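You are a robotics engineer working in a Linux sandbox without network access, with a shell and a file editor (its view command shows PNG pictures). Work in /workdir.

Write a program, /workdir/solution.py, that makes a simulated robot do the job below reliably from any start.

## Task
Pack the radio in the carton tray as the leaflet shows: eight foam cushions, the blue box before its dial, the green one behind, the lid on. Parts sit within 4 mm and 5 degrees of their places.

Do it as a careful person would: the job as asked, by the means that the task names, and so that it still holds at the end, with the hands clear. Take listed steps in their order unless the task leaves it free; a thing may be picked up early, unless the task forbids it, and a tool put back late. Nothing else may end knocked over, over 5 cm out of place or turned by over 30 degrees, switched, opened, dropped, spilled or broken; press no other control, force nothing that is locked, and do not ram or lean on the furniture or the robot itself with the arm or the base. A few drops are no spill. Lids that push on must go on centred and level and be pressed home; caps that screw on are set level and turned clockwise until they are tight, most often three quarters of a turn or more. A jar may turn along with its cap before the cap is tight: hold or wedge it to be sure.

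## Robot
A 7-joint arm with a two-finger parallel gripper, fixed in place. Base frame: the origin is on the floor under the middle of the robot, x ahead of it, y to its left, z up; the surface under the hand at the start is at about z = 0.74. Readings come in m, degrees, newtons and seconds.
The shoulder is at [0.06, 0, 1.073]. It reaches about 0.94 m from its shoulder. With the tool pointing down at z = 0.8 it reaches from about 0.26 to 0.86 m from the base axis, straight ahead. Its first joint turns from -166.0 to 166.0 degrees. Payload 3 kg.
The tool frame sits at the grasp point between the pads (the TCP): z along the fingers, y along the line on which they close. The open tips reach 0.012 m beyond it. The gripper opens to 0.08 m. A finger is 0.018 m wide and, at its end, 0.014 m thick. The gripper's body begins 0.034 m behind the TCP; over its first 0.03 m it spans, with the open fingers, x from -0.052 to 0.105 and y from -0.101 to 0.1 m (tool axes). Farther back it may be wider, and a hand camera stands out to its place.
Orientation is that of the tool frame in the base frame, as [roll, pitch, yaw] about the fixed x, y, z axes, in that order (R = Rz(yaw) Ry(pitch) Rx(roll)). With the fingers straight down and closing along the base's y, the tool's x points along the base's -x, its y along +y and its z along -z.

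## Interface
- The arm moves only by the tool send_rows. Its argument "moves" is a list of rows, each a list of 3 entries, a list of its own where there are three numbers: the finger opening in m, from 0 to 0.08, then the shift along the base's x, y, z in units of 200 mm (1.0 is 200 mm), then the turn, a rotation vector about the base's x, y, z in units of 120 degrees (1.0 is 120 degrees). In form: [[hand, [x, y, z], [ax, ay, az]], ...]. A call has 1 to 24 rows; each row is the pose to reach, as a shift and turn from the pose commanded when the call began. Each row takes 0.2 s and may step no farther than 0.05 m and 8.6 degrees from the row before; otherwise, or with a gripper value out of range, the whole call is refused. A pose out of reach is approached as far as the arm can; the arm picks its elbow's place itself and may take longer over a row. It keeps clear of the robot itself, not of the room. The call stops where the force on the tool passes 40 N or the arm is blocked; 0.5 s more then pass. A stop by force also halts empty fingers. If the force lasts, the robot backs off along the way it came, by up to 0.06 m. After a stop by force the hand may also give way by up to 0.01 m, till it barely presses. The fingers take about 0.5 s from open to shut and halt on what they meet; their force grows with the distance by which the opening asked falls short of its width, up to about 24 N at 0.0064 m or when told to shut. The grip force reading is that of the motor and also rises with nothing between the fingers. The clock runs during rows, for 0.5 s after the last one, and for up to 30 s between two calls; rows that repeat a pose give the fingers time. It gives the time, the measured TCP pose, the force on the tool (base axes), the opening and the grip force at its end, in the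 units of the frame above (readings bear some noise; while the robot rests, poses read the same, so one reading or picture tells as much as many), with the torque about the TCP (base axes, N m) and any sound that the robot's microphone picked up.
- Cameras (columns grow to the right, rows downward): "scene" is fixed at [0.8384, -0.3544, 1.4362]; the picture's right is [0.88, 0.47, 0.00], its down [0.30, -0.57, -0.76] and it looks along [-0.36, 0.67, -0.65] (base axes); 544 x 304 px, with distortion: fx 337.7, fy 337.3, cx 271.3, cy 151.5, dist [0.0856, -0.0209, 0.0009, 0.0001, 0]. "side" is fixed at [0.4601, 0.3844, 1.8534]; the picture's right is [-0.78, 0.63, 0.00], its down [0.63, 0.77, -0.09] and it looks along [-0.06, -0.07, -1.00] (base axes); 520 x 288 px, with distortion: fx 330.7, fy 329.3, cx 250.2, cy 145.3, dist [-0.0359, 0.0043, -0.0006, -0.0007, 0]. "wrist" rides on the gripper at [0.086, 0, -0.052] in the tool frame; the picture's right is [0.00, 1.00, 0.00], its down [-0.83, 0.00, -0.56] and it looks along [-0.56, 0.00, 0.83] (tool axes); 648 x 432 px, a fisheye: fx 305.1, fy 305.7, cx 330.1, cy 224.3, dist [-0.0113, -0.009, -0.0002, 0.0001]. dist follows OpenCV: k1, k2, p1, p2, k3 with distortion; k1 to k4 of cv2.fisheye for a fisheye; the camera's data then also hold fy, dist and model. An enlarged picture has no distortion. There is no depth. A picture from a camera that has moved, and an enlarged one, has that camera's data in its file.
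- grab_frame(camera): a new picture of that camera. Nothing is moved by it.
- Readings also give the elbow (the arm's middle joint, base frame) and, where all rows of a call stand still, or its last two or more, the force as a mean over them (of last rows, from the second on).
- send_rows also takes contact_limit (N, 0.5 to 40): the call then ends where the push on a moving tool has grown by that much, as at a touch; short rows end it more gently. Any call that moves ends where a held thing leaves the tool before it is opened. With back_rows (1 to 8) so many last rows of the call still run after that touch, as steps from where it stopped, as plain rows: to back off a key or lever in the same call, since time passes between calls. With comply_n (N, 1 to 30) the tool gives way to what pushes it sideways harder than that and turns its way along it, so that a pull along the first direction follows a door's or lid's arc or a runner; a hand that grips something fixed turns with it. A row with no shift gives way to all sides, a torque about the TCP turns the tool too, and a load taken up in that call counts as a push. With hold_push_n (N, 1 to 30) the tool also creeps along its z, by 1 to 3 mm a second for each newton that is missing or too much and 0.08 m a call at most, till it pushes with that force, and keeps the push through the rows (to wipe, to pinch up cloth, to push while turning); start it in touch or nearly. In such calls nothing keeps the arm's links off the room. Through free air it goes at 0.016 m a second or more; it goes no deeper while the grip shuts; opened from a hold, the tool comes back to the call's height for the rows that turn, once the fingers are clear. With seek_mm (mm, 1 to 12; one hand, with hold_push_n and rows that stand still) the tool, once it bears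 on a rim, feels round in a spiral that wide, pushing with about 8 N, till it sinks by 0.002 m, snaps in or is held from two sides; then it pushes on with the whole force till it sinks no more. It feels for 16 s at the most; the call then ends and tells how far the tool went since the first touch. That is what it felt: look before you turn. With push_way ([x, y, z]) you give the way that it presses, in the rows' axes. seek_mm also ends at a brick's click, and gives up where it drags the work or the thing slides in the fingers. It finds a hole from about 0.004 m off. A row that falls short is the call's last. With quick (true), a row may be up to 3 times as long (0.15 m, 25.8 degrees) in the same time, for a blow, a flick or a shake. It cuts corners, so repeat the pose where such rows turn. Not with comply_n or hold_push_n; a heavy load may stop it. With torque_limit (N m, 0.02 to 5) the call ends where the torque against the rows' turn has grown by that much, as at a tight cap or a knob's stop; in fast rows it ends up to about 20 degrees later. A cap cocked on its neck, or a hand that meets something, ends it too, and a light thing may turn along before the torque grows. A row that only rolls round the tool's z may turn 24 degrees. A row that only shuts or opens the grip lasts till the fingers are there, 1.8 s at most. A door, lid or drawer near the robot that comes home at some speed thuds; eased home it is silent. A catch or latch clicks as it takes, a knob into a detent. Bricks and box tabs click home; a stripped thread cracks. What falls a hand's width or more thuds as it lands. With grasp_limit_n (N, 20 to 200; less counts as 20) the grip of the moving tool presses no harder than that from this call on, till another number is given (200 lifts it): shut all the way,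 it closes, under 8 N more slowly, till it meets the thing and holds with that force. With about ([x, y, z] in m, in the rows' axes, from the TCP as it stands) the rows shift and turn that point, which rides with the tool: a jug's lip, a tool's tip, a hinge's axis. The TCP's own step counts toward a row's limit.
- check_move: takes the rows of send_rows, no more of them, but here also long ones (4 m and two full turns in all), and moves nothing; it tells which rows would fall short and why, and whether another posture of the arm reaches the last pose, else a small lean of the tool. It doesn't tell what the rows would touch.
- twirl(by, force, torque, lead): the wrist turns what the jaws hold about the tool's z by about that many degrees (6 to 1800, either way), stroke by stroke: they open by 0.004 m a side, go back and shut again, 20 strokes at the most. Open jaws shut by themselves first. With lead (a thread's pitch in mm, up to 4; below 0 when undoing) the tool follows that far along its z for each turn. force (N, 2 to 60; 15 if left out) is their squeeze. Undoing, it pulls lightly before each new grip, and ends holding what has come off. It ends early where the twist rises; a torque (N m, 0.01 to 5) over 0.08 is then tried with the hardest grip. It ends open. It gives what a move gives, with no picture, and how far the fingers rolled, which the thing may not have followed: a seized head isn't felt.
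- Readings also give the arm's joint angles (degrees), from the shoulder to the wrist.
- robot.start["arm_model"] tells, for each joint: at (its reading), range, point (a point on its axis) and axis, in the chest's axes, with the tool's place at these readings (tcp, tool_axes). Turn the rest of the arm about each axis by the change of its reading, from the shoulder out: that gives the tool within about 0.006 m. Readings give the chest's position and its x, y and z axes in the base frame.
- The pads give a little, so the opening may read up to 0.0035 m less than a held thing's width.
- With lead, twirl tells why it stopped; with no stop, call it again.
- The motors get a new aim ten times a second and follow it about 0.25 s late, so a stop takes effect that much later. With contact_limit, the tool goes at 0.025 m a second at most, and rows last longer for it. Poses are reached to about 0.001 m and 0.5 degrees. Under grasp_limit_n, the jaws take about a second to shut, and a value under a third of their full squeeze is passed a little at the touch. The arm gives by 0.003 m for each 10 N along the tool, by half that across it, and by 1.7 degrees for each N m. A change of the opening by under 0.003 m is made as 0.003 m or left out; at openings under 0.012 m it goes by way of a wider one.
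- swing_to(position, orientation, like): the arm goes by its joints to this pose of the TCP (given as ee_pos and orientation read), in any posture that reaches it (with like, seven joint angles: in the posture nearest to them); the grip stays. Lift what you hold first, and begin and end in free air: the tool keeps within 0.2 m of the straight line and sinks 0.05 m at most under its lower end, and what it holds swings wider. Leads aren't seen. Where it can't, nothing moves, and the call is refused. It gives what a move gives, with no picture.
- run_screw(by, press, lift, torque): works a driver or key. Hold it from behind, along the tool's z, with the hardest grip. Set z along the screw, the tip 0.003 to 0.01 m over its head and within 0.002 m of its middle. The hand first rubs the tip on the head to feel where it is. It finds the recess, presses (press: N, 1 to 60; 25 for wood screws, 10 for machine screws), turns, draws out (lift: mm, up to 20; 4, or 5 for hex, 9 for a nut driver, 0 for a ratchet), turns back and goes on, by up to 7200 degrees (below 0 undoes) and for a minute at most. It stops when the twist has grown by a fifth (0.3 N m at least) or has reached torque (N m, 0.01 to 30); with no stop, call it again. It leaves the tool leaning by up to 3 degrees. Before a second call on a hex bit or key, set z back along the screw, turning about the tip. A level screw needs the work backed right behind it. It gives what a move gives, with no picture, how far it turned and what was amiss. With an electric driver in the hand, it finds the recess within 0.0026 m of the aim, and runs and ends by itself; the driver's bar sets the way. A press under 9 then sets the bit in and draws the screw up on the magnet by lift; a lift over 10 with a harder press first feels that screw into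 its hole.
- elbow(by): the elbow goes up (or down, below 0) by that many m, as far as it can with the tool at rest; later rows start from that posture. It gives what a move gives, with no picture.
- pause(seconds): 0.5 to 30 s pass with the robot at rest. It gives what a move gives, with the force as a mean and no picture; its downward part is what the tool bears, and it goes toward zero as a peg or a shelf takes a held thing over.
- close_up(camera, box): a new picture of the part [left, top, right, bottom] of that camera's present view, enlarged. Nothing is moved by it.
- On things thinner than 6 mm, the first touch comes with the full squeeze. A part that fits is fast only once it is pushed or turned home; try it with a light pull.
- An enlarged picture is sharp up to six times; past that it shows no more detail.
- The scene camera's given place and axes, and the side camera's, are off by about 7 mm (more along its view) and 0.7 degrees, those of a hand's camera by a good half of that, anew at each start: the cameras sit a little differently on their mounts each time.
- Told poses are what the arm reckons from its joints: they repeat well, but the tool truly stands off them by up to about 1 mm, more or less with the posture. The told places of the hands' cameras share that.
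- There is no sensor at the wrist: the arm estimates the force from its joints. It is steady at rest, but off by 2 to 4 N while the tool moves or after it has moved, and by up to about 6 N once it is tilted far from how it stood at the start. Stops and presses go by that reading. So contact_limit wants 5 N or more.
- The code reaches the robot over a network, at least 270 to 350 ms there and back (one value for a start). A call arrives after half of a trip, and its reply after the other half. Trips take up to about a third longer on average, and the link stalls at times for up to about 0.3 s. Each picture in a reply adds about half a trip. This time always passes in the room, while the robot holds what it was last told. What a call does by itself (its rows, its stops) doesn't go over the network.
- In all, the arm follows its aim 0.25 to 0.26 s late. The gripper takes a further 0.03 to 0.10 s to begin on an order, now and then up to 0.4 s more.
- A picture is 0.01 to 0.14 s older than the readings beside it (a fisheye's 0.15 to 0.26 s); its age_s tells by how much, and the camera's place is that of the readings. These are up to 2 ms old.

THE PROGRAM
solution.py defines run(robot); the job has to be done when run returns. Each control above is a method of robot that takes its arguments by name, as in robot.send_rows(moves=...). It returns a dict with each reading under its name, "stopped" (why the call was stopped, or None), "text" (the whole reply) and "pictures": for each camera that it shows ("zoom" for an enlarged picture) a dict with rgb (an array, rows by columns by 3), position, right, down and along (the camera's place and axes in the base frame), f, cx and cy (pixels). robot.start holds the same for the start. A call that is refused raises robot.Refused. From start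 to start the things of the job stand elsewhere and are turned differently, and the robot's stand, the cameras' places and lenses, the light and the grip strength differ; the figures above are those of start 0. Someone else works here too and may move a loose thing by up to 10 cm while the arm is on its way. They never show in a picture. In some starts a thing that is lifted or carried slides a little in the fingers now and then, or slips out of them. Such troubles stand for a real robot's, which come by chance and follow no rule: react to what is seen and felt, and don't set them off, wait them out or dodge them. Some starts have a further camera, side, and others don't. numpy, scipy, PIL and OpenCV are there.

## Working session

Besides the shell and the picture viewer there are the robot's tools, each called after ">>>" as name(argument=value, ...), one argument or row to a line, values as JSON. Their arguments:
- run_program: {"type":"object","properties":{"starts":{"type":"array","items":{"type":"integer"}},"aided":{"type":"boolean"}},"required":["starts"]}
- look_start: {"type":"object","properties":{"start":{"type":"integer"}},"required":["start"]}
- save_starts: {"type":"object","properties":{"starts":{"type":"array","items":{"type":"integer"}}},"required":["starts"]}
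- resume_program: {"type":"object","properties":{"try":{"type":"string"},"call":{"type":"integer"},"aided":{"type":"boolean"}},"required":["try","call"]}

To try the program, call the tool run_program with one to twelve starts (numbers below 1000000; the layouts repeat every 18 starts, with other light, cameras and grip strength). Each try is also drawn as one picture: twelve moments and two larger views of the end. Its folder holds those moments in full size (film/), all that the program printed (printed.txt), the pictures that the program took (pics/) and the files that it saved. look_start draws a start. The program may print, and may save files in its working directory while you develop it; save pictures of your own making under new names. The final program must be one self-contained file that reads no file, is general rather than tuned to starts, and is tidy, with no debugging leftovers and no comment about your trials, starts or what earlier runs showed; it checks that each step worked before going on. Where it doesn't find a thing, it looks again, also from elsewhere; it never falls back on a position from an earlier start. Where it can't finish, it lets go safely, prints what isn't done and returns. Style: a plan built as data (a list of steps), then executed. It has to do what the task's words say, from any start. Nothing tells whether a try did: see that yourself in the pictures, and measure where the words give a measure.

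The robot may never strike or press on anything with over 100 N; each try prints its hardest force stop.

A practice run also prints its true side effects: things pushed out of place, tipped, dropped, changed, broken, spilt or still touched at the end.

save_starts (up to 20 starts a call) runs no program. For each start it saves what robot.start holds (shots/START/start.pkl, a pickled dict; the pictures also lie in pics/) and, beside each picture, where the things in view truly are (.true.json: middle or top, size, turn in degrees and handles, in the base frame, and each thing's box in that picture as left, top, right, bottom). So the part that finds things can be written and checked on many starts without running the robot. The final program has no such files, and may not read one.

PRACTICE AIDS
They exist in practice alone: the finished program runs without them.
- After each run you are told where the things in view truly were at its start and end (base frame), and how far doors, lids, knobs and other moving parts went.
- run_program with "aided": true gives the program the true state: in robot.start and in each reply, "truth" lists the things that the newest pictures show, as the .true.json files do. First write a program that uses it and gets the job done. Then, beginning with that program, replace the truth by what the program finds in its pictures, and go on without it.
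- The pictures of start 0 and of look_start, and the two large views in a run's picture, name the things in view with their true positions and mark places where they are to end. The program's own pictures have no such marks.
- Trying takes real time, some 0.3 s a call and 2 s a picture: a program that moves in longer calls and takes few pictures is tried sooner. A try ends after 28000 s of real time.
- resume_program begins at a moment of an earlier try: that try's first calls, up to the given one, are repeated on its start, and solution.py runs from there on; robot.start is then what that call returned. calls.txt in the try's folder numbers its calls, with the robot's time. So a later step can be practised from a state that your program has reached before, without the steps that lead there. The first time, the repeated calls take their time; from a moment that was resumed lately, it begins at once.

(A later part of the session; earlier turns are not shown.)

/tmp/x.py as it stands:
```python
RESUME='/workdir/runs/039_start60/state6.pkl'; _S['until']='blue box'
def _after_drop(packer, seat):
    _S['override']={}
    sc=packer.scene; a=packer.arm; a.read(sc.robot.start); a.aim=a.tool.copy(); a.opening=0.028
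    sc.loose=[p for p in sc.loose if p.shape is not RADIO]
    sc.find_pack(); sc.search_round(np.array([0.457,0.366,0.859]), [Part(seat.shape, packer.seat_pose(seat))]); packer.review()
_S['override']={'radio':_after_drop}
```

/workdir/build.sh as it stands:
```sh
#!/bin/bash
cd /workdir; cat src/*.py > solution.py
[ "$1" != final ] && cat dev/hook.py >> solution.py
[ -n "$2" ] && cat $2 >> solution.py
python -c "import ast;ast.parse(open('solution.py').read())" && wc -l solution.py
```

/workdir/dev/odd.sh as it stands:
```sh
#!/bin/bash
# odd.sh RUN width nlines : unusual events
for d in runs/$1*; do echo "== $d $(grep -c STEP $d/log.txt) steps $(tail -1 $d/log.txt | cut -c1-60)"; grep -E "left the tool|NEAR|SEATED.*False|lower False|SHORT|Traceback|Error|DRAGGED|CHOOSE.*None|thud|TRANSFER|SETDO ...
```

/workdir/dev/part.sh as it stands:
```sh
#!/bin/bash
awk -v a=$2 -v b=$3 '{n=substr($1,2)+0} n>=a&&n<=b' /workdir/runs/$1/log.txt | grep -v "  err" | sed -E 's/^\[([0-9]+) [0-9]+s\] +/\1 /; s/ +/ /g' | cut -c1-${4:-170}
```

>>> run_program(
  starts=[62,63,64,65,66,67,68,69,70,71,72,73],
  aided=true,
)

```text
start 62: the program ran to its end; ended at 1083 s after 452 calls; force stops 0; side effects: none; picture: runs/043_start62/film.png
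truly, at the start (base frame, m): shallow carton tray middle [0.523, 0.368, 0.757], turned 124.0 degrees; foam cushion cap middle [0.054, 0.572, 0.777], turned -41.0 degrees; foam cushion cap middle [0.123, 0.511, 0.777], turned 49.0 degrees; foam cushion cap middle [0.192, 0.451, 0.777], turned 139.0 degrees; foam cushion cap middle [0.258, 0.526, 0.777], turned -131.0 degrees; foam cushion cap middle [0.189, 0.587, 0.777], turned -179.0 degrees; foam cushion cap middle [0.119, 0.647, 0.777], turned -85.0 degrees; foam cushion cap middle [0.254, 0.662, 0.777], turned 7.0 degrees; foam cushion cap middle [0.324, 0.601, 0.777], turned 93.0 degrees; red table radio middle [0.566, 0.09, 0.802], turned -50.0 degrees; blue lead box middle [0.642, 0.0, 0.811], turned 40.0 degrees; green aerial box middle [0.671, -0.034, 0.811], turned 40.0 degrees; carton lid with a handle middle [0.729, 0.177, 0.773], turned -50.0 degrees; board for the radio middle [0.678, 0.121, 0.755], turned -50.0 degrees
truly, at the end (base frame, m): shallow carton tray middle [0.52, 0.369, 0.757], turned 125.0 degrees; foam cushion cap middle [0.523, 0.285, 0.772], turned 35.0 degrees; foam cushion cap middle [0.442, 0.4, 0.772], turned -55.0 degrees; foam cushion cap middle [0.517, 0.453, 0.772], turned -145.0 degrees; foam cushion cap middle [0.598, 0.337, 0.772], turned 125.0 degrees; foam cushion cap middle [0.443, 0.4, 0.842], turned -14.0 degrees; foam cushion cap middle [0.523, 0.285, 0.842], turned 79.0 degrees; foam cushion cap middle [0.518, 0.452, 0.842], turned -102.0 degrees; foam cushion cap middle [0.598, 0.337, 0.842], turned 173.0 degrees; red table radio middle [0.52, 0.368, 0.815], turned 125.0 degrees; blue lead box middle [0.572, 0.406, 0.804], turned 125.0 degrees; green aerial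 box middle [0.468, 0.33, 0.804], turned 125.0 degrees; carton lid with a handle middle [0.52, 0.367, 0.872], turned 125.0 degrees; leaflet for the packed radio middle [0.623, 0.6, 0.873], turned -46.0 degrees; board for foam cushions middle [0.202, 0.602, 0.744], turned -41.0 degrees; board for the radio middle [0.678, 0.121, 0.755], turned -50.0 degrees

start 63: the program ran to its end; ended at 839 s after 350 calls; force stops 0; side effects: none; picture: runs/043_start63/film.png
truly, at the start (base frame, m): shallow carton tray middle [0.617, 0.341, 0.757], turned 50.0 degrees; foam cushion cap middle [0.291, 0.523, 0.777], turned -38.0 degrees; foam cushion cap middle [0.363, 0.466, 0.777], turned 52.0 degrees; foam cushion cap middle [0.436, 0.409, 0.777], turned 142.0 degrees; foam cushion cap middle [0.497, 0.488, 0.777], turned -128.0 degrees; foam cushion cap middle [0.425, 0.544, 0.777], turned -176.0 degrees; foam cushion cap middle [0.353, 0.601, 0.777], turned -82.0 degrees; foam cushion cap middle [0.487, 0.623, 0.777], turned 10.0 degrees; foam cushion cap middle [0.559, 0.566, 0.777], turned 96.0 degrees; red table radio middle [0.745, 0.13, 0.802], turned 107.0 degrees; blue lead box middle [0.832, 0.012, 0.811], turned 38.0 degrees; green aerial box middle [0.86, -0.022, 0.811], turned 38.0 degrees; carton lid with a handle middle [0.924, 0.187, 0.773], turned -52.0 degrees; board for foam cushions middle [0.437, 0.56, 0.744], turned -38.0 degrees
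truly, at the end (base frame, m): shallow carton tray middle [0.617, 0.34, 0.757], turned 51.0 degrees; foam cushion cap middle [0.536, 0.314, 0.772], turned -39.0 degrees; foam cushion cap middle [0.625, 0.424, 0.772], turned -129.0 degrees; foam cushion cap middle [0.608, 0.256, 0.772], turned 51.0 degrees; foam cushion cap middle [0.697, 0.367, 0.772], turned 141.0 degrees; foam cushion cap middle [0.697, 0.368, 0.842], turned -177.0 degrees; foam cushion cap middle [0.538, 0.314, 0.842], turned 12.0 degrees; foam cushion cap middle [0.626, 0.424, 0.842], turned -91.0 degrees; foam cushion cap middle [0.609, 0.257, 0.842], turned 103.0 degrees; red table radio middle [0.618, 0.341, 0.815], turned 51.0 degrees; blue lead box middle [0.667, 0.3, 0.804], turned 51.0 degrees; green aerial box middle [0.566, 0.381, 0.804], turned 51.0 degrees; carton lid with a handle middle [0.617, 0.339, 0.872], turned 51.0 degrees; board for the radio middle [0.871, 0.132, 0.755], turned -52.0 degrees

start 64: the program ran to its end; ended at 864 s after 368 calls; force stops 0; side effects: none; picture: runs/043_start64/film.png
truly, at the start (base frame, m): shallow carton tray middle [0.6, 0.341, 0.757], turned 85.0 degrees; foam cushion cap middle [0.239, 0.523, 0.777], turned -49.0 degrees; foam cushion cap middle [0.3, 0.454, 0.777], turned 41.0 degrees; foam cushion cap middle [0.36, 0.385, 0.777], turned 131.0 degrees; foam cushion cap middle [0.435, 0.45, 0.777], turned -139.0 degrees; foam cushion cap middle [0.375, 0.52, 0.777], turned 173.0 degrees; foam cushion cap middle [0.315, 0.589, 0.777], turned -93.0 degrees; foam cushion cap middle [0.45, 0.585, 0.777], turned -1.0 degrees; foam cushion cap middle [0.511, 0.516, 0.777], turned 85.0 degrees; red table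 radio middle [0.677, 0.095, 0.802], turned -124.0 degrees; blue lead box middle [0.792, 0.007, 0.811], turned 45.0 degrees; green aerial box middle [0.823, -0.024, 0.811], turned 45.0 degrees; carton lid with a handle middle [0.863, 0.191, 0.773], turned -45.0 degrees; board for foam cushions middle [0.39, 0.533, 0.744], turned -49.0 degrees
truly, at the end (base frame, m): shallow carton tray middle [0.6, 0.341, 0.757], turned 86.0 degrees; foam cushion cap middle [0.549, 0.273, 0.772], turned -4.0 degrees; foam cushion cap middle [0.559, 0.415, 0.772], turned -94.0 degrees; foam cushion cap middle [0.651, 0.408, 0.772], turned 176.0 degrees; foam cushion cap middle [0.641, 0.267, 0.772], turned 86.0 degrees; foam cushion cap middle [0.549, 0.273, 0.842], turned 40.0 degrees; foam cushion cap middle [0.649, 0.407, 0.842], turned -137.0 degrees; foam cushion cap middle [0.639, 0.266, 0.842], turned 120.0 degrees; foam cushion cap middle [0.559, 0.414, 0.842], turned -41.0 degrees; red table radio middle [0.599, 0.34, 0.815], turned -94.0 degrees; blue lead box middle [0.535, 0.345, 0.804], turned 86.0 degrees; green aerial box middle [0.665, 0.336, 0.804], turned 86.0 degrees; carton lid with a handle middle [0.599, 0.339, 0.872], turned 86.0 degrees; board for the radio middle [0.817, 0.131, 0.755], turned -45.0 degrees; leaflet for the packed radio middle [0.762, 0.593, 0.873], turned -46.0 degrees

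start 65: the program ran to its end; ended at 936 s after 402 calls; force stops 0; side effects: none; picture: runs/043_start65/film.png
truly, at the start (base frame, m): shallow carton tray middle [0.46, 0.465, 0.757], turned 106.0 degrees; foam cushion cap middle [0.087, 0.666, 0.777], turned -35.0 degrees; foam cushion cap middle [0.162, 0.613, 0.777], turned 55.0 degrees; foam cushion cap middle [0.237, 0.56, 0.777], turned 145.0 degrees; foam cushion cap middle [0.295, 0.642, 0.777], turned -125.0 degrees; foam cushion cap middle [0.22, 0.695, 0.777], turned -173.0 degrees; foam cushion cap middle [0.145, 0.747, 0.777], turned -79.0 degrees; foam cushion cap middle [0.277, 0.776, 0.777], turned 13.0 degrees; foam cushion cap middle [0.353, 0.723, 0.777], turned 99.0 degrees; red table radio middle [0.595, 0.21, 0.802], turned -54.0 degrees; blue lead box middle [0.665, 0.115, 0.811], turned 36.0 degrees; green aerial box middle [0.692, 0.079, 0.811], turned 36.0 degrees; carton lid with a handle middle [0.763, 0.286, 0.773], turned -54.0 degrees; board for the radio middle [0.708, 0.234, 0.755], turned -54.0 degrees
truly, at the end (base frame, m): shallow carton tray middle [0.46, 0.462, 0.757], turned 106.0 degrees; foam cushion cap middle [0.435, 0.381, 0.772], turned 16.0 degrees; foam cushion cap middle [0.397, 0.517, 0.772], turned -74.0 degrees; foam cushion cap middle [0.524, 0.406, 0.772], turned 106.0 degrees; foam cushion cap middle [0.485, 0.543, 0.772], turned -164.0 degrees; foam cushion cap middle [0.435, 0.382, 0.842], turned 63.0 degrees; foam cushion cap middle [0.484, 0.542, 0.842], turned -118.0 degrees; foam cushion cap middle [0.523, 0.406, 0.842], turned 149.0 degrees; foam cushion cap middle [0.397, 0.517, 0.842], turned -32.0 degrees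; red table radio middle [0.46, 0.462, 0.815], turned -74.0 degrees; blue lead box middle [0.398, 0.442, 0.804], turned 105.0 degrees; green aerial box middle [0.521, 0.479, 0.804], turned 106.0 degrees; carton lid with a handle middle [0.46, 0.461, 0.872], turned -74.0 degrees; leaflet for the packed radio middle [0.724, 0.653, 0.873], turned -46.0 degrees; board for foam cushions middle [0.231, 0.711, 0.744], turned -35.0 degrees

start 66: the program ran to its end; ended at 976 s after 404 calls; force stops 0; side effects: none; picture: runs/043_start66/film.png
truly, at the start (base frame, m): shallow carton tray middle [0.493, 0.34, 0.757], turned -48.0 degrees; foam cushion cap middle [0.128, 0.546, 0.777], turned -59.0 degrees; foam cushion cap middle [0.176, 0.468, 0.777], turned 31.0 degrees; foam cushion cap middle [0.224, 0.389, 0.777], turned 121.0 degrees; foam cushion cap middle [0.31, 0.441, 0.777], turned -149.0 degrees; foam cushion cap middle [0.262, 0.52, 0.777], turned 163.0 degrees; foam cushion cap middle [0.214, 0.598, 0.777], turned -103.0 degrees; foam cushion cap middle [0.347, 0.572, 0.777], turned -11.0 degrees; foam cushion cap middle [0.395, 0.493, 0.777], turned 76.0 degrees; red table radio middle [0.601, 0.068, 0.802], turned -55.0 degrees; blue lead box middle [0.668, -0.029, 0.811], turned 35.0 degrees; green aerial box middle [0.693, -0.066, 0.811], turned 35.0 degrees; carton lid with a handle middle [0.771, 0.139, 0.773], turned -55.0 degrees; board for foam cushions middle [0.279, 0.53, 0.744], turned -59.0 degrees
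truly, at the end (base frame, m): shallow carton tray middle [0.493, 0.34, 0.757], turned -47.0 degrees; foam cushion cap middle [0.411, 0.36, 0.772], turned -47.0 degrees; foam cushion cap middle [0.479, 0.423, 0.772], turned -137.0 degrees; foam cushion cap middle [0.412, 0.361, 0.842], turned -5.0 degrees; foam cushion cap middle [0.575, 0.319, 0.772], turned 133.0 degrees; foam cushion cap middle [0.478, 0.423, 0.842], turned -92.0 degrees; foam cushion cap middle [0.507, 0.258, 0.842], turned 88.0 degrees; foam cushion cap middle [0.574, 0.319, 0.842], turned -179.0 degrees; foam cushion cap middle [0.508, 0.256, 0.772], turned 43.0 degrees; red table radio middle [0.493, 0.34, 0.815], turned 133.0 degrees; blue lead box middle [0.54, 0.383, 0.804], turned 133.0 degrees; green aerial box middle [0.444, 0.296, 0.804], turned 133.0 degrees; carton lid with a handle middle [0.493, 0.34, 0.872], turned 132.0 degrees; board for foam cushions middle [0.279, 0.53, 0.744], turned -59.0 degrees; leaflet for the packed radio middle [0.703, 0.534, 0.873], turned -45.0 degrees

start 67: the program ran to its end; ended at 826 s after 341 calls; force stops 0; side effects: none; picture: runs/043_start67/film.png
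truly, at the start (base frame, m): shallow carton tray middle [0.537, 0.369, 0.757], turned 61.0 degrees; foam cushion cap middle [0.102, 0.6, 0.777], turned -43.0 degrees; foam cushion cap middle [0.17, 0.538, 0.777], turned 47.0 degrees; foam cushion cap middle [0.237, 0.475, 0.777], turned 137.0 degrees; foam cushion cap middle [0.305, 0.548, 0.777], turned -133.0 degrees; foam cushion cap middle [0.238, 0.611, 0.777], turned 179.0 degrees; foam cushion cap middle [0.17, 0.674, 0.777], turned -87.0 degrees; foam cushion cap middle [0.306, 0.684, 0.777], turned 5.0 degrees; foam cushion cap middle [0.373, 0.622, 0.777], turned 91.0 degrees; red table radio middle [0.593, 0.109, 0.802], turned 125.0 degrees; blue lead box middle [0.695, 0.009, 0.811], turned 44.0 degrees; green aerial box middle [0.725, -0.023, 0.811], turned 44.0 degrees; carton lid with a handle middle [0.769, 0.191, 0.773], turned -46.0 degrees; board for the radio middle [0.722, 0.132, 0.755], turned -46.0 degrees
truly, at the end (base frame, m): shallow carton tray middle [0.535, 0.369, 0.757], turned 63.0 degrees; foam cushion cap middle [0.462, 0.327, 0.772], turned -27.0 degrees; foam cushion cap middle [0.528, 0.453, 0.772], turned -117.0 degrees; foam cushion cap middle [0.609, 0.411, 0.772], turned 153.0 degrees; foam cushion cap middle [0.544, 0.285, 0.772], turned 63.0 degrees; foam cushion cap middle [0.463, 0.327, 0.842], turned 16.0 degrees; foam cushion cap middle [0.607, 0.41, 0.842], turned -165.0 degrees; foam cushion cap middle [0.543, 0.285, 0.842], turned 101.0 degrees; foam cushion cap middle [0.527, 0.452, 0.842], turned -64.0 degrees; red table radio middle [0.535, 0.368, 0.815], turned -117.0 degrees; blue lead box middle [0.479, 0.398, 0.804], turned 63.0 degrees; green aerial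 box middle [0.592, 0.339, 0.804], turned 63.0 degrees; carton lid with a handle middle [0.534, 0.368, 0.872], turned 62.0 degrees; board for the radio middle [0.722, 0.132, 0.755], turned -46.0 degrees; leaflet for the packed radio middle [0.714, 0.571, 0.873], turned -47.0 degrees

start 68: the program ran to its end; ended at 802 s after 335 calls; force stops 1, the hardest at 40 N; side effects: none; picture: runs/043_start68/film.png
truly, at the start (base frame, m): shallow carton tray middle [0.512, 0.435, 0.757], turned 136.0 degrees; foam cushion cap middle [0.089, 0.585, 0.777], turned -38.0 degrees; foam cushion cap middle [0.161, 0.528, 0.777], turned 52.0 degrees; foam cushion cap middle [0.234, 0.472, 0.777], turned 142.0 degrees; foam cushion cap middle [0.296, 0.55, 0.777], turned -128.0 degrees; foam cushion cap middle [0.223, 0.607, 0.777], turned -176.0 degrees; foam cushion cap middle [0.15, 0.664, 0.777], turned -82.0 degrees; foam cushion cap middle [0.284, 0.686, 0.777], turned 10.0 degrees; foam cushion cap middle [0.357, 0.629, 0.777], turned 96.0 degrees; red table radio middle [0.571, 0.156, 0.802], turned -50.0 degrees; blue lead box middle [0.647, 0.065, 0.811], turned 40.0 degrees; green aerial box middle [0.676, 0.032, 0.811], turned 40.0 degrees; carton lid with a handle middle [0.734, 0.243, 0.773], turned -50.0 degrees; board for foam cushions middle [0.235, 0.623, 0.744], turned -38.0 degrees
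truly, at the end (base frame, m): shallow carton tray middle [0.511, 0.436, 0.757], turned 137.0 degrees; foam cushion cap middle [0.532, 0.354, 0.772], turned 47.0 degrees; foam cushion cap middle [0.428, 0.451, 0.772], turned -42.0 degrees; foam cushion cap middle [0.49, 0.518, 0.772], turned -133.0 degrees; foam cushion cap middle [0.594, 0.422, 0.772], turned 137.0 degrees; foam cushion cap middle [0.429, 0.45, 0.842], turned 0.0 degrees; foam cushion cap middle [0.533, 0.356, 0.842], turned 101.0 degrees; foam cushion cap middle [0.491, 0.517, 0.842], turned -96.0 degrees; foam cushion cap middle [0.594, 0.422, 0.842], turned -174.0 degrees; red table radio middle [0.512, 0.436, 0.815], turned 137.0 degrees; blue lead box middle [0.553, 0.484, 0.804], turned 138.0 degrees; green aerial box middle [0.466, 0.389, 0.804], turned 137.0 degrees; carton lid with a handle middle [0.512, 0.436, 0.872], turned 138.0 degrees; board for foam cushions middle [0.235, 0.623, 0.744], turned -38.0 degrees; leaflet for the packed radio middle [0.691, 0.611, 0.873], turned -48.0 degrees; board for the radio middle [0.683, 0.187, 0.755], turned -50.0 degrees

start 69: the program ran to its end; ended at 882 s after 367 calls; force stops 0; side effects: none; picture: runs/043_start69/film.png
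truly, at the start (base frame, m): shallow carton tray middle [0.718, 0.01, 0.757], turned -72.0 degrees; foam cushion cap middle [0.599, 0.414, 0.777], turned -89.0 degrees; foam cushion cap middle [0.601, 0.322, 0.777], turned 1.0 degrees; foam cushion cap middle [0.602, 0.23, 0.777], turned 91.0 degrees; foam cushion cap middle [0.702, 0.231, 0.777], turned -179.0 degrees; foam cushion cap middle [0.701, 0.323, 0.777], turned 133.0 degrees; foam cushion cap middle [0.699, 0.415, 0.777], turned -133.0 degrees; foam cushion cap middle [0.801, 0.325, 0.777], turned -41.0 degrees; foam cushion cap middle [0.802, 0.233, 0.777], turned 45.0 degrees; red table radio middle [0.613, -0.24, 0.802], turned 66.0 degrees; blue lead box middle [0.607, -0.414, 0.811], turned -2.0 degrees; green aerial box middle [0.605, -0.458, 0.811], turned -2.0 degrees; carton lid with a handle middle [0.789, -0.34, 0.773], turned -92.0 degrees
truly, at the end (base frame, m): shallow carton tray middle [0.718, 0.009, 0.757], turned -71.0 degrees; foam cushion cap middle [0.698, -0.072, 0.772], turned 19.0 degrees; foam cushion cap middle [0.653, 0.062, 0.772], turned -71.0 degrees; foam cushion cap middle [0.739, 0.091, 0.772], turned -161.0 degrees; foam cushion cap middle [0.784, -0.043, 0.772], turned 109.0 degrees; foam cushion cap middle [0.697, -0.071, 0.842], turned 62.0 degrees; foam cushion cap middle [0.738, 0.092, 0.842], turned -116.0 degrees; foam cushion cap middle [0.784, -0.042, 0.842], turned 158.0 degrees; foam cushion cap middle [0.653, 0.062, 0.842], turned -26.0 degrees; red table radio middle [0.718, 0.01, 0.815], turned -71.0 degrees; blue lead box middle [0.658, -0.01, 0.804], turned -71.0 degrees; green aerial box middle [0.779, 0.03, 0.804], turned -71.0 degrees; carton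 lid with a handle middle [0.719, 0.01, 0.872], turned -71.0 degrees; board for the radio middle [0.714, -0.348, 0.755], turned -92.0 degrees; leaflet for the packed radio middle [1.015, -0.116, 0.873], turned -89.0 degrees

start 70: the program ran to its end; ended at 909 s after 379 calls; force stops 0; side effects: none; picture: runs/043_start70/film.png
truly, at the start (base frame, m): shallow carton tray middle [0.633, 0.4, 0.757], turned -44.0 degrees; foam cushion cap middle [0.286, 0.572, 0.777], turned -51.0 degrees; foam cushion cap middle [0.344, 0.5, 0.777], turned 39.0 degrees; foam cushion cap middle [0.402, 0.429, 0.777], turned 129.0 degrees; foam cushion cap middle [0.479, 0.492, 0.777], turned -141.0 degrees; foam cushion cap middle [0.421, 0.564, 0.777], turned 171.0 degrees; foam cushion cap middle [0.363, 0.635, 0.777], turned -95.0 degrees; foam cushion cap middle [0.499, 0.627, 0.777], turned -3.0 degrees; foam cushion cap middle [0.557, 0.555, 0.777], turned 83.0 degrees; red table radio middle [0.706, 0.138, 0.802], turned -27.0 degrees; blue lead box middle [0.827, 0.042, 0.811], turned 45.0 degrees; green aerial box middle [0.858, 0.011, 0.811], turned 45.0 degrees; carton lid with a handle middle [0.898, 0.226, 0.773], turned -45.0 degrees
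truly, at the end (base frame, m): shallow carton tray middle [0.634, 0.398, 0.757], turned -43.0 degrees; foam cushion cap middle [0.655, 0.316, 0.772], turned 47.0 degrees; foam cushion cap middle [0.551, 0.413, 0.772], turned -43.0 degrees; foam cushion cap middle [0.614, 0.48, 0.772], turned -133.0 degrees; foam cushion cap middle [0.717, 0.383, 0.772], turned 137.0 degrees; foam cushion cap middle [0.552, 0.414, 0.842], turned 13.0 degrees; foam cushion cap middle [0.655, 0.317, 0.842], turned 91.0 degrees; foam cushion cap middle [0.614, 0.48, 0.842], turned -88.0 degrees; foam cushion cap middle [0.717, 0.384, 0.842], turned 171.0 degrees; red table radio middle [0.634, 0.398, 0.815], turned 137.0 degrees; blue lead box middle [0.679, 0.444, 0.804], turned 136.0 degrees; green aerial box middle [0.591, 0.351, 0.804], turned 137.0 degrees; carton lid with a handle middle [0.634, 0.397, 0.872], turned 137.0 degrees; board for the radio middle [0.852, 0.166, 0.755], turned -45.0 degrees; leaflet for the packed radio middle [0.845, 0.607, 0.873], turned -44.0 degrees; board for foam cushions middle [0.437, 0.576, 0.744], turned -51.0 degrees

start 71: the program ran to its end; ended at 968 s after 401 calls; force stops 0; side effects: none; picture: runs/043_start71/film.png
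truly, at the start (base frame, m): shallow carton tray middle [0.521, 0.489, 0.757], turned -9.0 degrees; foam cushion cap middle [0.106, 0.692, 0.777], turned -53.0 degrees; foam cushion cap middle [0.161, 0.618, 0.777], turned 37.0 degrees; foam cushion cap middle [0.216, 0.545, 0.777], turned 127.0 degrees; foam cushion cap middle [0.296, 0.605, 0.777], turned -143.0 degrees; foam cushion cap middle [0.241, 0.678, 0.777], turned 169.0 degrees; foam cushion cap middle [0.186, 0.752, 0.777], turned -97.0 degrees; foam cushion cap middle [0.321, 0.738, 0.777], turned -5.0 degrees; foam cushion cap middle [0.376, 0.665, 0.777], turned 81.0 degrees; red table radio middle [0.588, 0.209, 0.802], turned -53.0 degrees; blue lead box middle [0.659, 0.114, 0.811], turned 37.0 degrees; green aerial box middle [0.685, 0.079, 0.811], turned 37.0 degrees; carton lid with a handle middle [0.755, 0.285, 0.773], turned -53.0 degrees; board for foam cushions middle [0.257, 0.69, 0.744], turned -53.0 degrees; board for the radio middle [0.701, 0.233, 0.755], turned -53.0 degrees
truly, at the end (base frame, m): shallow carton tray middle [0.518, 0.488, 0.757], turned -8.0 degrees; foam cushion cap middle [0.582, 0.432, 0.772], turned 82.0 degrees; foam cushion cap middle [0.441, 0.452, 0.772], turned -8.0 degrees; foam cushion cap middle [0.454, 0.543, 0.772], turned -98.0 degrees; foam cushion cap middle [0.595, 0.524, 0.772], turned 172.0 degrees; foam cushion cap middle [0.441, 0.453, 0.842], turned 44.0 degrees; foam cushion cap middle [0.58, 0.433, 0.842], turned 117.0 degrees; foam cushion cap middle [0.454, 0.542, 0.842], turned -42.0 degrees; foam cushion cap middle [0.594, 0.522, 0.842], turned -150.0 degrees; red table radio middle [0.517, 0.488, 0.815], turned 172.0 degrees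; blue lead box middle [0.527, 0.552, 0.804], turned -8.0 degrees; green aerial box middle [0.508, 0.424, 0.804], turned -8.0 degrees; carton lid with a handle middle [0.517, 0.487, 0.872], turned -8.0 degrees; board for the radio middle [0.701, 0.233, 0.755], turned -53.0 degrees; leaflet for the packed radio middle [0.716, 0.665, 0.873], turned -44.0 degrees

start 72: the program ran to its end; ended at 850 s after 351 calls; force stops 0; side effects: none; picture: runs/043_start72/film.png
truly, at the start (base frame, m): shallow carton tray middle [0.51, 0.381, 0.757], turned 83.0 degrees; foam cushion cap middle [0.125, 0.545, 0.777], turned -43.0 degrees; foam cushion cap middle [0.192, 0.483, 0.777], turned 47.0 degrees; foam cushion cap middle [0.26, 0.421, 0.777], turned 137.0 degrees; foam cushion cap middle [0.328, 0.494, 0.777], turned -133.0 degrees; foam cushion cap middle [0.26, 0.556, 0.777], turned 179.0 degrees; foam cushion cap middle [0.193, 0.619, 0.777], turned -87.0 degrees; foam cushion cap middle [0.328, 0.63, 0.777], turned 5.0 degrees; foam cushion cap middle [0.396, 0.567, 0.777], turned 91.0 degrees; red table radio middle [0.565, 0.143, 0.802], turned 37.0 degrees; blue lead box middle [0.682, 0.042, 0.811], turned 44.0 degrees; green aerial box middle [0.712, 0.01, 0.811], turned 44.0 degrees; carton lid with a handle middle [0.757, 0.224, 0.773], turned -46.0 degrees; board for foam cushions middle [0.274, 0.571, 0.744], turned -43.0 degrees
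truly, at the end (base frame, m): shallow carton tray middle [0.508, 0.378, 0.757], turned 84.0 degrees; foam cushion cap middle [0.454, 0.313, 0.772], turned -6.0 degrees; foam cushion cap middle [0.47, 0.454, 0.772], turned -97.0 degrees; foam cushion cap middle [0.562, 0.444, 0.772], turned 173.0 degrees; foam cushion cap middle [0.545, 0.303, 0.772], turned 84.0 degrees; foam cushion cap middle [0.471, 0.454, 0.842], turned -54.0 degrees; foam cushion cap middle [0.454, 0.315, 0.842], turned 30.0 degrees; foam cushion cap middle [0.561, 0.444, 0.842], turned -75.0 degrees; foam cushion cap middle [0.545, 0.304, 0.842], turned 127.0 degrees; red table radio middle [0.508, 0.379, 0.815], turned 83.0 degrees; blue lead box middle [0.571, 0.37, 0.804], turned 84.0 degrees; green aerial box middle [0.443, 0.386, 0.804], turned 84.0 degrees; carton lid with a handle middle [0.508, 0.379, 0.872], turned 83.0 degrees; board for the radio middle [0.71, 0.165, 0.755], turned -46.0 degrees; leaflet for the packed radio middle [0.694, 0.586, 0.873], turned -46.0 degrees

start 73: the program ran to its end; ended at 872 s after 366 calls; force stops 0; side effects: none; picture: runs/043_start73/film.png
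truly, at the start (base frame, m): shallow carton tray middle [0.516, 0.423, 0.757], turned -25.0 degrees; foam cushion cap middle [0.172, 0.629, 0.777], turned -44.0 degrees; foam cushion cap middle [0.238, 0.565, 0.777], turned 46.0 degrees; foam cushion cap middle [0.305, 0.501, 0.777], turned 136.0 degrees; foam cushion cap middle [0.374, 0.573, 0.777], turned -134.0 degrees; foam cushion cap middle [0.308, 0.637, 0.777], turned 178.0 degrees; foam cushion cap middle [0.241, 0.701, 0.777], turned -88.0 degrees; foam cushion cap middle [0.377, 0.709, 0.777], turned 4.0 degrees; foam cushion cap middle [0.443, 0.645, 0.777], turned 90.0 degrees; red table radio middle [0.623, 0.172, 0.802], turned -7.0 degrees; blue lead box middle [0.715, 0.074, 0.811], turned 40.0 degrees; green aerial box middle [0.743, 0.041, 0.811], turned 40.0 degrees; carton lid with a handle middle [0.802, 0.251, 0.773], turned -50.0 degrees; board for the radio middle [0.751, 0.195, 0.755], turned -50.0 degrees
truly, at the end (base frame, m): shallow carton tray middle [0.515, 0.423, 0.757], turned -24.0 degrees; foam cushion cap middle [0.561, 0.352, 0.772], turned 66.0 degrees; foam cushion cap middle [0.432, 0.41, 0.772], turned -24.0 degrees; foam cushion cap middle [0.47, 0.494, 0.772], turned -114.0 degrees; foam cushion cap middle [0.599, 0.435, 0.772], turned 156.0 degrees; foam cushion cap middle [0.561, 0.351, 0.842], turned 110.0 degrees; foam cushion cap middle [0.471, 0.493, 0.842], turned -72.0 degrees; foam cushion cap middle [0.598, 0.434, 0.842], turned -162.0 degrees; foam cushion cap middle [0.433, 0.41, 0.842], turned 24.0 degrees; red table radio middle [0.516, 0.422, 0.815], turned -24.0 degrees; blue lead box middle [0.489, 0.364, 0.804], turned -24.0 degrees; green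 aerial box middle [0.544, 0.481, 0.804], turned -25.0 degrees; carton lid with a handle middle [0.516, 0.422, 0.872], turned -24.0 degrees; board for the radio middle [0.751, 0.195, 0.755], turned -50.0 degrees; leaflet for the packed radio middle [0.739, 0.64, 0.873], turned -45.0 degrees
```

```bash
cd /workdir; dev/odd.sh 043 190 8; grep -h -c "  err" runs/043_start68/log.txt; grep -n "STOP" runs/043_start68/log.txt | grep -v touch | cut -c1-250
```

```text
== runs/043_start62 20 steps [450 1082s] END real 1294 cpu 132
[142 326s] STOP row 4: the held thing left the tool [565.8  90.2 888.8] F [1.4, 0.4, -0.8] w 0.0
[148 339s] FINDPACK [520.3 369.9 756.8]
[156 364s] NEAR [566.  90. 829.] [('red ta', [566, 90, 802], 0), ('blue l', [642, 0, 811], 0)]
[197 457s] STOP row 6: the held thing left the tool [648.4  44.4 974.8] F [0.8, 0.4, 0.9] w 0.0 heard: thud
[203 469s] FINDPACK [520.2 370.  756.8]
[211 492s] NEAR [648.  45. 925.] [('blue l', [644, 0, 811], 0), ('green ', [671, -34, 811], 0)]
[288 674s] NEAR [323. 602. 777.] [('foam c', [254, 662, 777], 90), ('foam c', [278, 558, 777], 90)]
[311 737s] STOP row 5: the held thing left the tool [596.2 341.7 869.1] F [2.2, 0.8, 0.8] w 0.0481
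== runs/043_start63 15 steps [348 838s] END real 1099 cpu 86
[314 750s] CHOOSE lid (0, 0, 85.5, 0) None
[314 750s] DRAGGED from lid [925.  187.1 761. ] tilt 0
[319 769s] DRAGGED to True [825.1 191.9 761. ] lean 45
[348 838s] SCORE low 0.7/0,1.0/0,0.3/0,0.9/0 high 1.8,1.4,0.1,1.5 radio 1.4/0 blue  1.1/0 green 0.6/0 lid 1.0/0
== runs/043_start64 15 steps [366 863s] END real 1128 cpu 100
[164 381s] STOP row 11: the held thing left the tool [684.8 208.7 995.2] F [0.1, 0.1, 0.1] w 0.0 heard: thud
[170 392s] FINDPACK [600.  340.7 756.8]
[176 409s] NEAR [685. 209. 946.] [('foam c', [640, 267, 772], 0), ('blue l', [715, 165, 809], 0)]
[366 863s] SCORE low 0.5/0,0.3/0,0.7/0,0.3/0 high 0.4,2.5,2.2,1.0 radio 1.4/0 blue  0.6/0 green 0.6/0 lid 2.2/0
== runs/043_start65 19 steps [400 935s] END real 1176 cpu 105
[69 170s] STOP row 4: the held thing left the tool [273.8 644.4 833.6] F [-1.9, 1.0, 0.4] w 0.0
[75 182s] FINDPACK [460.4 463.2 756.8]
[81 198s] NEAR [295. 641. 811.] [('foam c', [270, 628, 777], 0), ('foam c', [220, 695, 777], 90), ('foam c', [353, 723, 777], 90)]
[341 785s] TUCK [(0, np.float64(-1.5)), (180, np.float64(-1.7)), (270, np.float64(-2.7))]
[349 808s] TUCK [(180, np.float64(-1.7)), (270, np.float64(-2.4))]
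[359 835s] TUCK [(270, np.float64(-1.9))]
[367 857s] TUCK [(270, np.float64(-1.8))]
[400 935s] SCORE low 0.5/0,1.0/0,0.6/0,0.5/0 high 1.0,1.1,0.9,1.0 radio 0.0/0 blue  2.2/1 green 1.8/0 lid 1.0/0
== runs/043_start66 18 steps [402 974s] END real 1229 cpu 116
[119 287s] CHOOSE high (-71, 46, 3.7, 270) None
[119 287s] TRANSFER high [394. 494. 777.] -> low lean 30 head -70
[125 307s] SETDOWN [175.  473.4 750. ] lean 60 head 27
[295 696s] CHOOSE low (70.1, 45.1, 52, 180) None
[295 696s] TRANSFER low [224. 390. 776.] -> high lean 30 head 11
[302 726s] SETDOWN [313.9 444.6 750. ] lean 60 head 14
[368 888s] TUCK [(270, np.float64(-1.9))]
[402 974s] SCORE low 0.6/0,0.9/0,0.5/0,0.8/0 high 1.2,0.4,1.5,1.2 radio 0.0/0 blue  1.5/0 green 1.5/0 lid 0.0/1
== runs/043_start67 14 steps [339 824s] END real 1075 cpu 83
[339 824s] SCORE low 0.5/0,1.8/0,0.9/0,0.4/0 high 1.3,1.8,0.8,1.4 radio 1.0/0 blue  2.0/0 green 1.1/0 lid 1.4/1
== runs/043_start68 14 steps [333 800s] END real 1072 cpu 84
[300 722s] STOP row 2: the force on the tool passed its limit at 40 N (the readings are from after the stop) [526.5 353.5 869.3] F [-1.6, -1.0, 4.5] w 0.038
[333 800s] SCORE low 0.5/0,0.5/1,0.5/0,0.9/0 high 1.5,2.5,1.2,0.8 radio 1.0/0 blue  2.4/1 green 0.9/0 lid 1.0/1
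== runs/043_start69 15 steps [365 880s] END real 1109 cpu 90
[330 791s] TUCK [(180, np.float64(-1.5)), (180, np.float64(-1.5))]
[365 880s] SCORE low 1.2/0,1.8/0,0.7/0,0.7/0 high 2.2,1.0,1.3,1.8 radio 1.0/0 blue  2.6/0 green 0.6/0 lid 1.4/0
== runs/043_start70 16 steps [377 908s] END real 1150 cpu 98
[209 486s] CHOOSE high (-70.1, -45.1, 52, 0) None
[209 486s] TRANSFER high [557. 555. 777.] -> high lean 10 head 36
[216 511s] SETDOWN [476.6 483.9 750. ] lean 10 head 94
[342 819s] CHOOSE lid (0, 0, 85.5, 0) None
[342 819s] DRAGGED from lid [897.9 225.7 760.5] tilt 0
[346 834s] DRAGGED to True [797.9 225.6 760.5] lean 0
[377 908s] SCORE low 0.5/0,0.5/0,0.6/0,0.5/0 high 1.8,1.2,0.6,0.8 radio 0.0/0 blue  1.7/1 green 1.5/0 lid 1.0/0
== runs/043_start71 16 steps [399 966s] END real 1235 cpu 93
[330 802s] lower False [ 0.1 -0.7 44.7][-0.2 -0.1 -0. ] [-0.5 -0.6 -1.6]
[330 802s] SETDOWN [751.8 283.1 750. ] lean 0 head -120
[341 829s] SEATED False high (-70.1, -45.1, 52, 0)
[347 844s] SEATED False high (-70.1, -45.1, 52, 0)
[399 966s] SCORE low 0.6/0,0.5/0,0.5/0,0.5/0 high 0.7,2.0,1.4,1.8 radio 1.0/0 blue  0.5/0 green 1.1/0 lid 1.4/0
== runs/043_start72 15 steps [349 848s] END real 1098 cpu 85
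[349 848s] SCORE low 1.2/0,0.7/1,0.9/1,1.4/0 high 1.4,2.9,0.3,1.9 radio 1.0/1 blue  2.1/0 green 1.3/0 lid 1.0/1
== runs/043_start73 17 steps [364 871s] END real 1112 cpu 91
[311 732s] TUCK [(180, np.float64(-1.6)), (270, np.float64(-1.7))]
[321 760s] TUCK [(0, np.float64(-1.5)), (270, np.float64(-1.8))]
[330 787s] TUCK [(270, np.float64(-1.8))]
[364 871s] SCORE low 0.4/0,0.7/0,1.2/0,1.3/0 high 1.1,2.3,2.2,1.6 radio 1.4/0 blue  0.7/0 green 2.9/1 lid 1.4/0
28
357:[300 722s] STOP row 2: the force on the tool passed its limit at 40 N (the readings are from after the stop) [526.5 353.5 869.3] F [-1.6, -1.0, 4.5] w 0.038
```

```bash
cd /workdir; dev/part.sh 043_start68 288 312 200 | grep -v -E "discover_level|adopt|inspect"; sed -n '296,303p' runs/043_start68/calls.txt; echo; dev/part.sh 043_start71 312 352 170 | grep -v -E "discover_level|adopt|inspect|is_seated (blue|green)"
```

```text
289 v82 pick highx1 0.86/116 moved [ 0.3 0.2 -0.2][0.1 0. 0.1] vs [-0.2 0. -0.3] yaw 27.1 tilt 0.2/90
292 fingers 0 -> 27.9 F [ 0.5 -0.3 1.9]
296 v83 see_held highx1 0.82/108 moved [ 0.5 0. -0.4][-0.3 -0.8 0.4] 
296 v83 see_group trayx11 0.76/419 moved [ 0.4 -0.9 0.2][-0. -0.2 0.1] vs [0.2 1. 0. ] yaw 0.0 tilt 0.2/0
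298 lower True [-0.1 0.5 0.2][ 0.4 -0.1 -0.1] [-0.5 -0.7 1.3]
300 STOP row 2: the force on the tool passed its limit at 40 N (the readings are from after the stop) [526.5 353.5 869.3] F [-1.6, -1.0, 4.5] w 0.038
309 v84+85 see_group trayx12 0.76/1736 moved [-0.1 0.5 -0.1][-0. -0.1 0.1] vs [-0.1 0.5 -0.3] yaw 0.1 tilt 0.1/0
309 v84+85 see_group radiox5 0.77/1064 moved [-0.1 -0.3 -0.2][-0.2 -0.1 -0. ] vs [-0.9 0.2 -0.3] yaw 0.2 tilt 0.2/0
309 v84+85 is_seated bluex1 0.83/77 moved [-0.3 0.4 -0. ][-0. -0. -0.2] vs [-0.2 -0.5 -0.3] yaw -0.6 tilt 0.0/0
309 v84+85 is_seated greenx1 0.83/148 moved [ 0.3 -0.6 0.1][-0. 0. -0.3] vs [-0.9 -0.1 -0.2] yaw 0.4 tilt 0.0/0
309 v84+85 is_seated highx1 0.75/209 moved [-0. 0.3 -0.1][-0.1 0. 0. ] vs [-1.1 -0.7 -0.4] yaw 25.2 tilt 0.1/90
309 v84+85 is_seated highx1 0.73/207 moved [-0.1 0.1 -0. ][-0.1 0.2 0.3] vs [-0.5 -0.2 -0.3] yaw 12.5 tilt 0.2/90
309 v84+85 is_seated highx1 0.77/270 moved [-0.2 0. -0. ][ 0.1 0. -0. ] vs [-1.1 -0.3 -0.3] yaw 15.2 tilt 0.1/90
309 v84+85 is_seated highx1 0.81/271 moved [ 0.1 -0.1 -0.3][ 0. -0.1 0. ] vs [-1.1 -0.7 -0.6] yaw 32.2 tilt 0.2/90
309 STEP 14 lid
296 714.2 s grab_frame
297 716.1 s send_rows
298 718.9 s send_rows
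299 721.0 s send_rows
300 722.2 s send_rows
301 724.3 s send_rows
302 728.0 s send_rows
303 731.2 s send_rows

312 v84+85 see_group trayx12 0.74/1775 moved [ 0. -0.1 0.1][-0.1 -0.1 -0.2] vs [-1. 0.6 -0.1] yaw -0.3 tilt 0.1/0
312 v84+85 see_group radiox5 0.75/1071 moved [-0. -0. 0.2][-0.2 -0. -0.1] vs [-0.8 -0. 0.1] yaw -0.1 tilt 0.2/0
312 v84+85 is_seated highx1 0.70/225 moved [-0.2 -1.3 -0.2][-0.1 0.1 0.1] vs [-0.7 1. -0.5] yaw 9.0 tilt 0.2/90
312 v84+85 is_seated highx1 0.78/225 moved [-0.5 -0.4 -0. ][0. 0.1 0.1] vs [-1.2 0.9 -0.3] yaw 0.0 tilt 0.1/90
312 v84+85 is_seated highx1 0.78/270 moved [-0.2 -0. 0.1][0.1 0. 0.5] vs [-1.7 0. -0.2] yaw 0.4 tilt 0.1/90
312 v84+85 is_seated highx1 0.76/271 moved [-0.4 -0.3 -0. ][-0. -0.1 0.2] vs [-0.5 -0. -0.3] yaw 10.1 tilt 0.1/90
312 STEP 14 lid
317 CHOOSE lid (0, 0, 85.5, 0) ((0, 0, 30), 'head 59 pitch 0')
319 v88 pick lidx1 0.83/105 moved [-0.1 0. 0.8][ 0. -0.1 -0. ] vs [-0.7 -0.2 0.3] yaw -0.5 tilt 0.1/0
322 fingers 0 -> 15.4 F [-1.8 1.2 0.6]
327 v89 see_held lidx1 0.70/77 moved [ 1.1 1.2 -0.3][ 0.2 0.1 -0.1] vs [-0.5 1.3 0. ] yaw 0.2 tilt 0.3/0
329 STOP row 2: touch [518.8 487.9 908.7] F [-1.2, 0.6, -1.8] w 0.0154
330 lower False [ 0.1 -0.7 44.7][-0.2 -0.1 -0. ] [-0.5 -0.6 -1.6]
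330 SETDOWN [751.8 283.1 750. ] lean 0 head -120
333 v90 see_held lidx1 0.71/76 moved [ 0.3 -0.4 0.2][-0.8 -0.1 -0.2] vs [-0. 1. -0.] yaw -0.4 tilt 0.9/1
335 STOP row 1: touch [751.7 281.5 791.4] F [-0.3, 0.6, 0.0] w 0.0154
341 v91+92 see_group trayx12 0.72/1784 moved [ 0.1 -0.1 -0. ][-0. -0. 0.2] vs [-1. 0.7 -0.2] yaw -0.2 tilt 0.0/0
341 v91+92 see_group radiox5 0.72/1085 moved [-0. -0.2 0. ][-0.3 0. -0. ] vs [-0.8 0.3 -0.1] yaw 0.1 tilt 0.3/0
341 v91+92 is_seated highx1 0.62/263 moved [-0.6 -3.9 0.4][ 0.3 -0. -0.3] vs [-0.6 2.4 0.1] yaw -0.1 tilt 0.3/90
341 SEATED False high (-70.1, -45.1, 52, 0)
345 elbow JOINTS [77.2, 30.1, -26.5, 101.8, -22.0, 38.9, 79.1] [0.1451, 0.2089, 1.3092]
347 v93+94 is_seated highx1 0.66/183 moved [-0.2 -3.2 0.1][0.3 0. 0.7] vs [-1.1 1.8 -0.2] yaw 0.9 tilt 0.3/90
347 SEATED False high (-70.1, -45.1, 52, 0)
347 v91+92 is_seated highx1 0.78/224 moved [-0.4 -0.2 -0.1][ 0. 0.1 -0. ] vs [-1.3 0.9 -0.4] yaw -42.0 tilt 0.1/90
347 v91+92 is_seated highx1 0.78/270 moved [-0.2 -0. 0. ][0.1 0. 0.2] vs [-1.7 0.1 -0.3] yaw -43.7 tilt 0.1/90
347 v91+92 is_seated highx1 0.76/271 moved [-0.1 -0.3 -0.2][-0. -0.1 0.3] vs [-1.4 0.6 -0.5] yaw 44.3 tilt 0.1/90
347 STEP 15 high cushion 1
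351 CHOOSE high (-70.1, -45.1, 52, 0) ((2, 0, 41), 'head -98 pitch 0')
```

```bash
cd /workdir; echo "_S['meddle']=_dropper(dict(low=.2,radio=.3,blue=.5,green=.5,high=.25,lid=.4))" > /tmp/x.py; ./build.sh dev /tmp/x.py
```

```text
1624 solution.py
```

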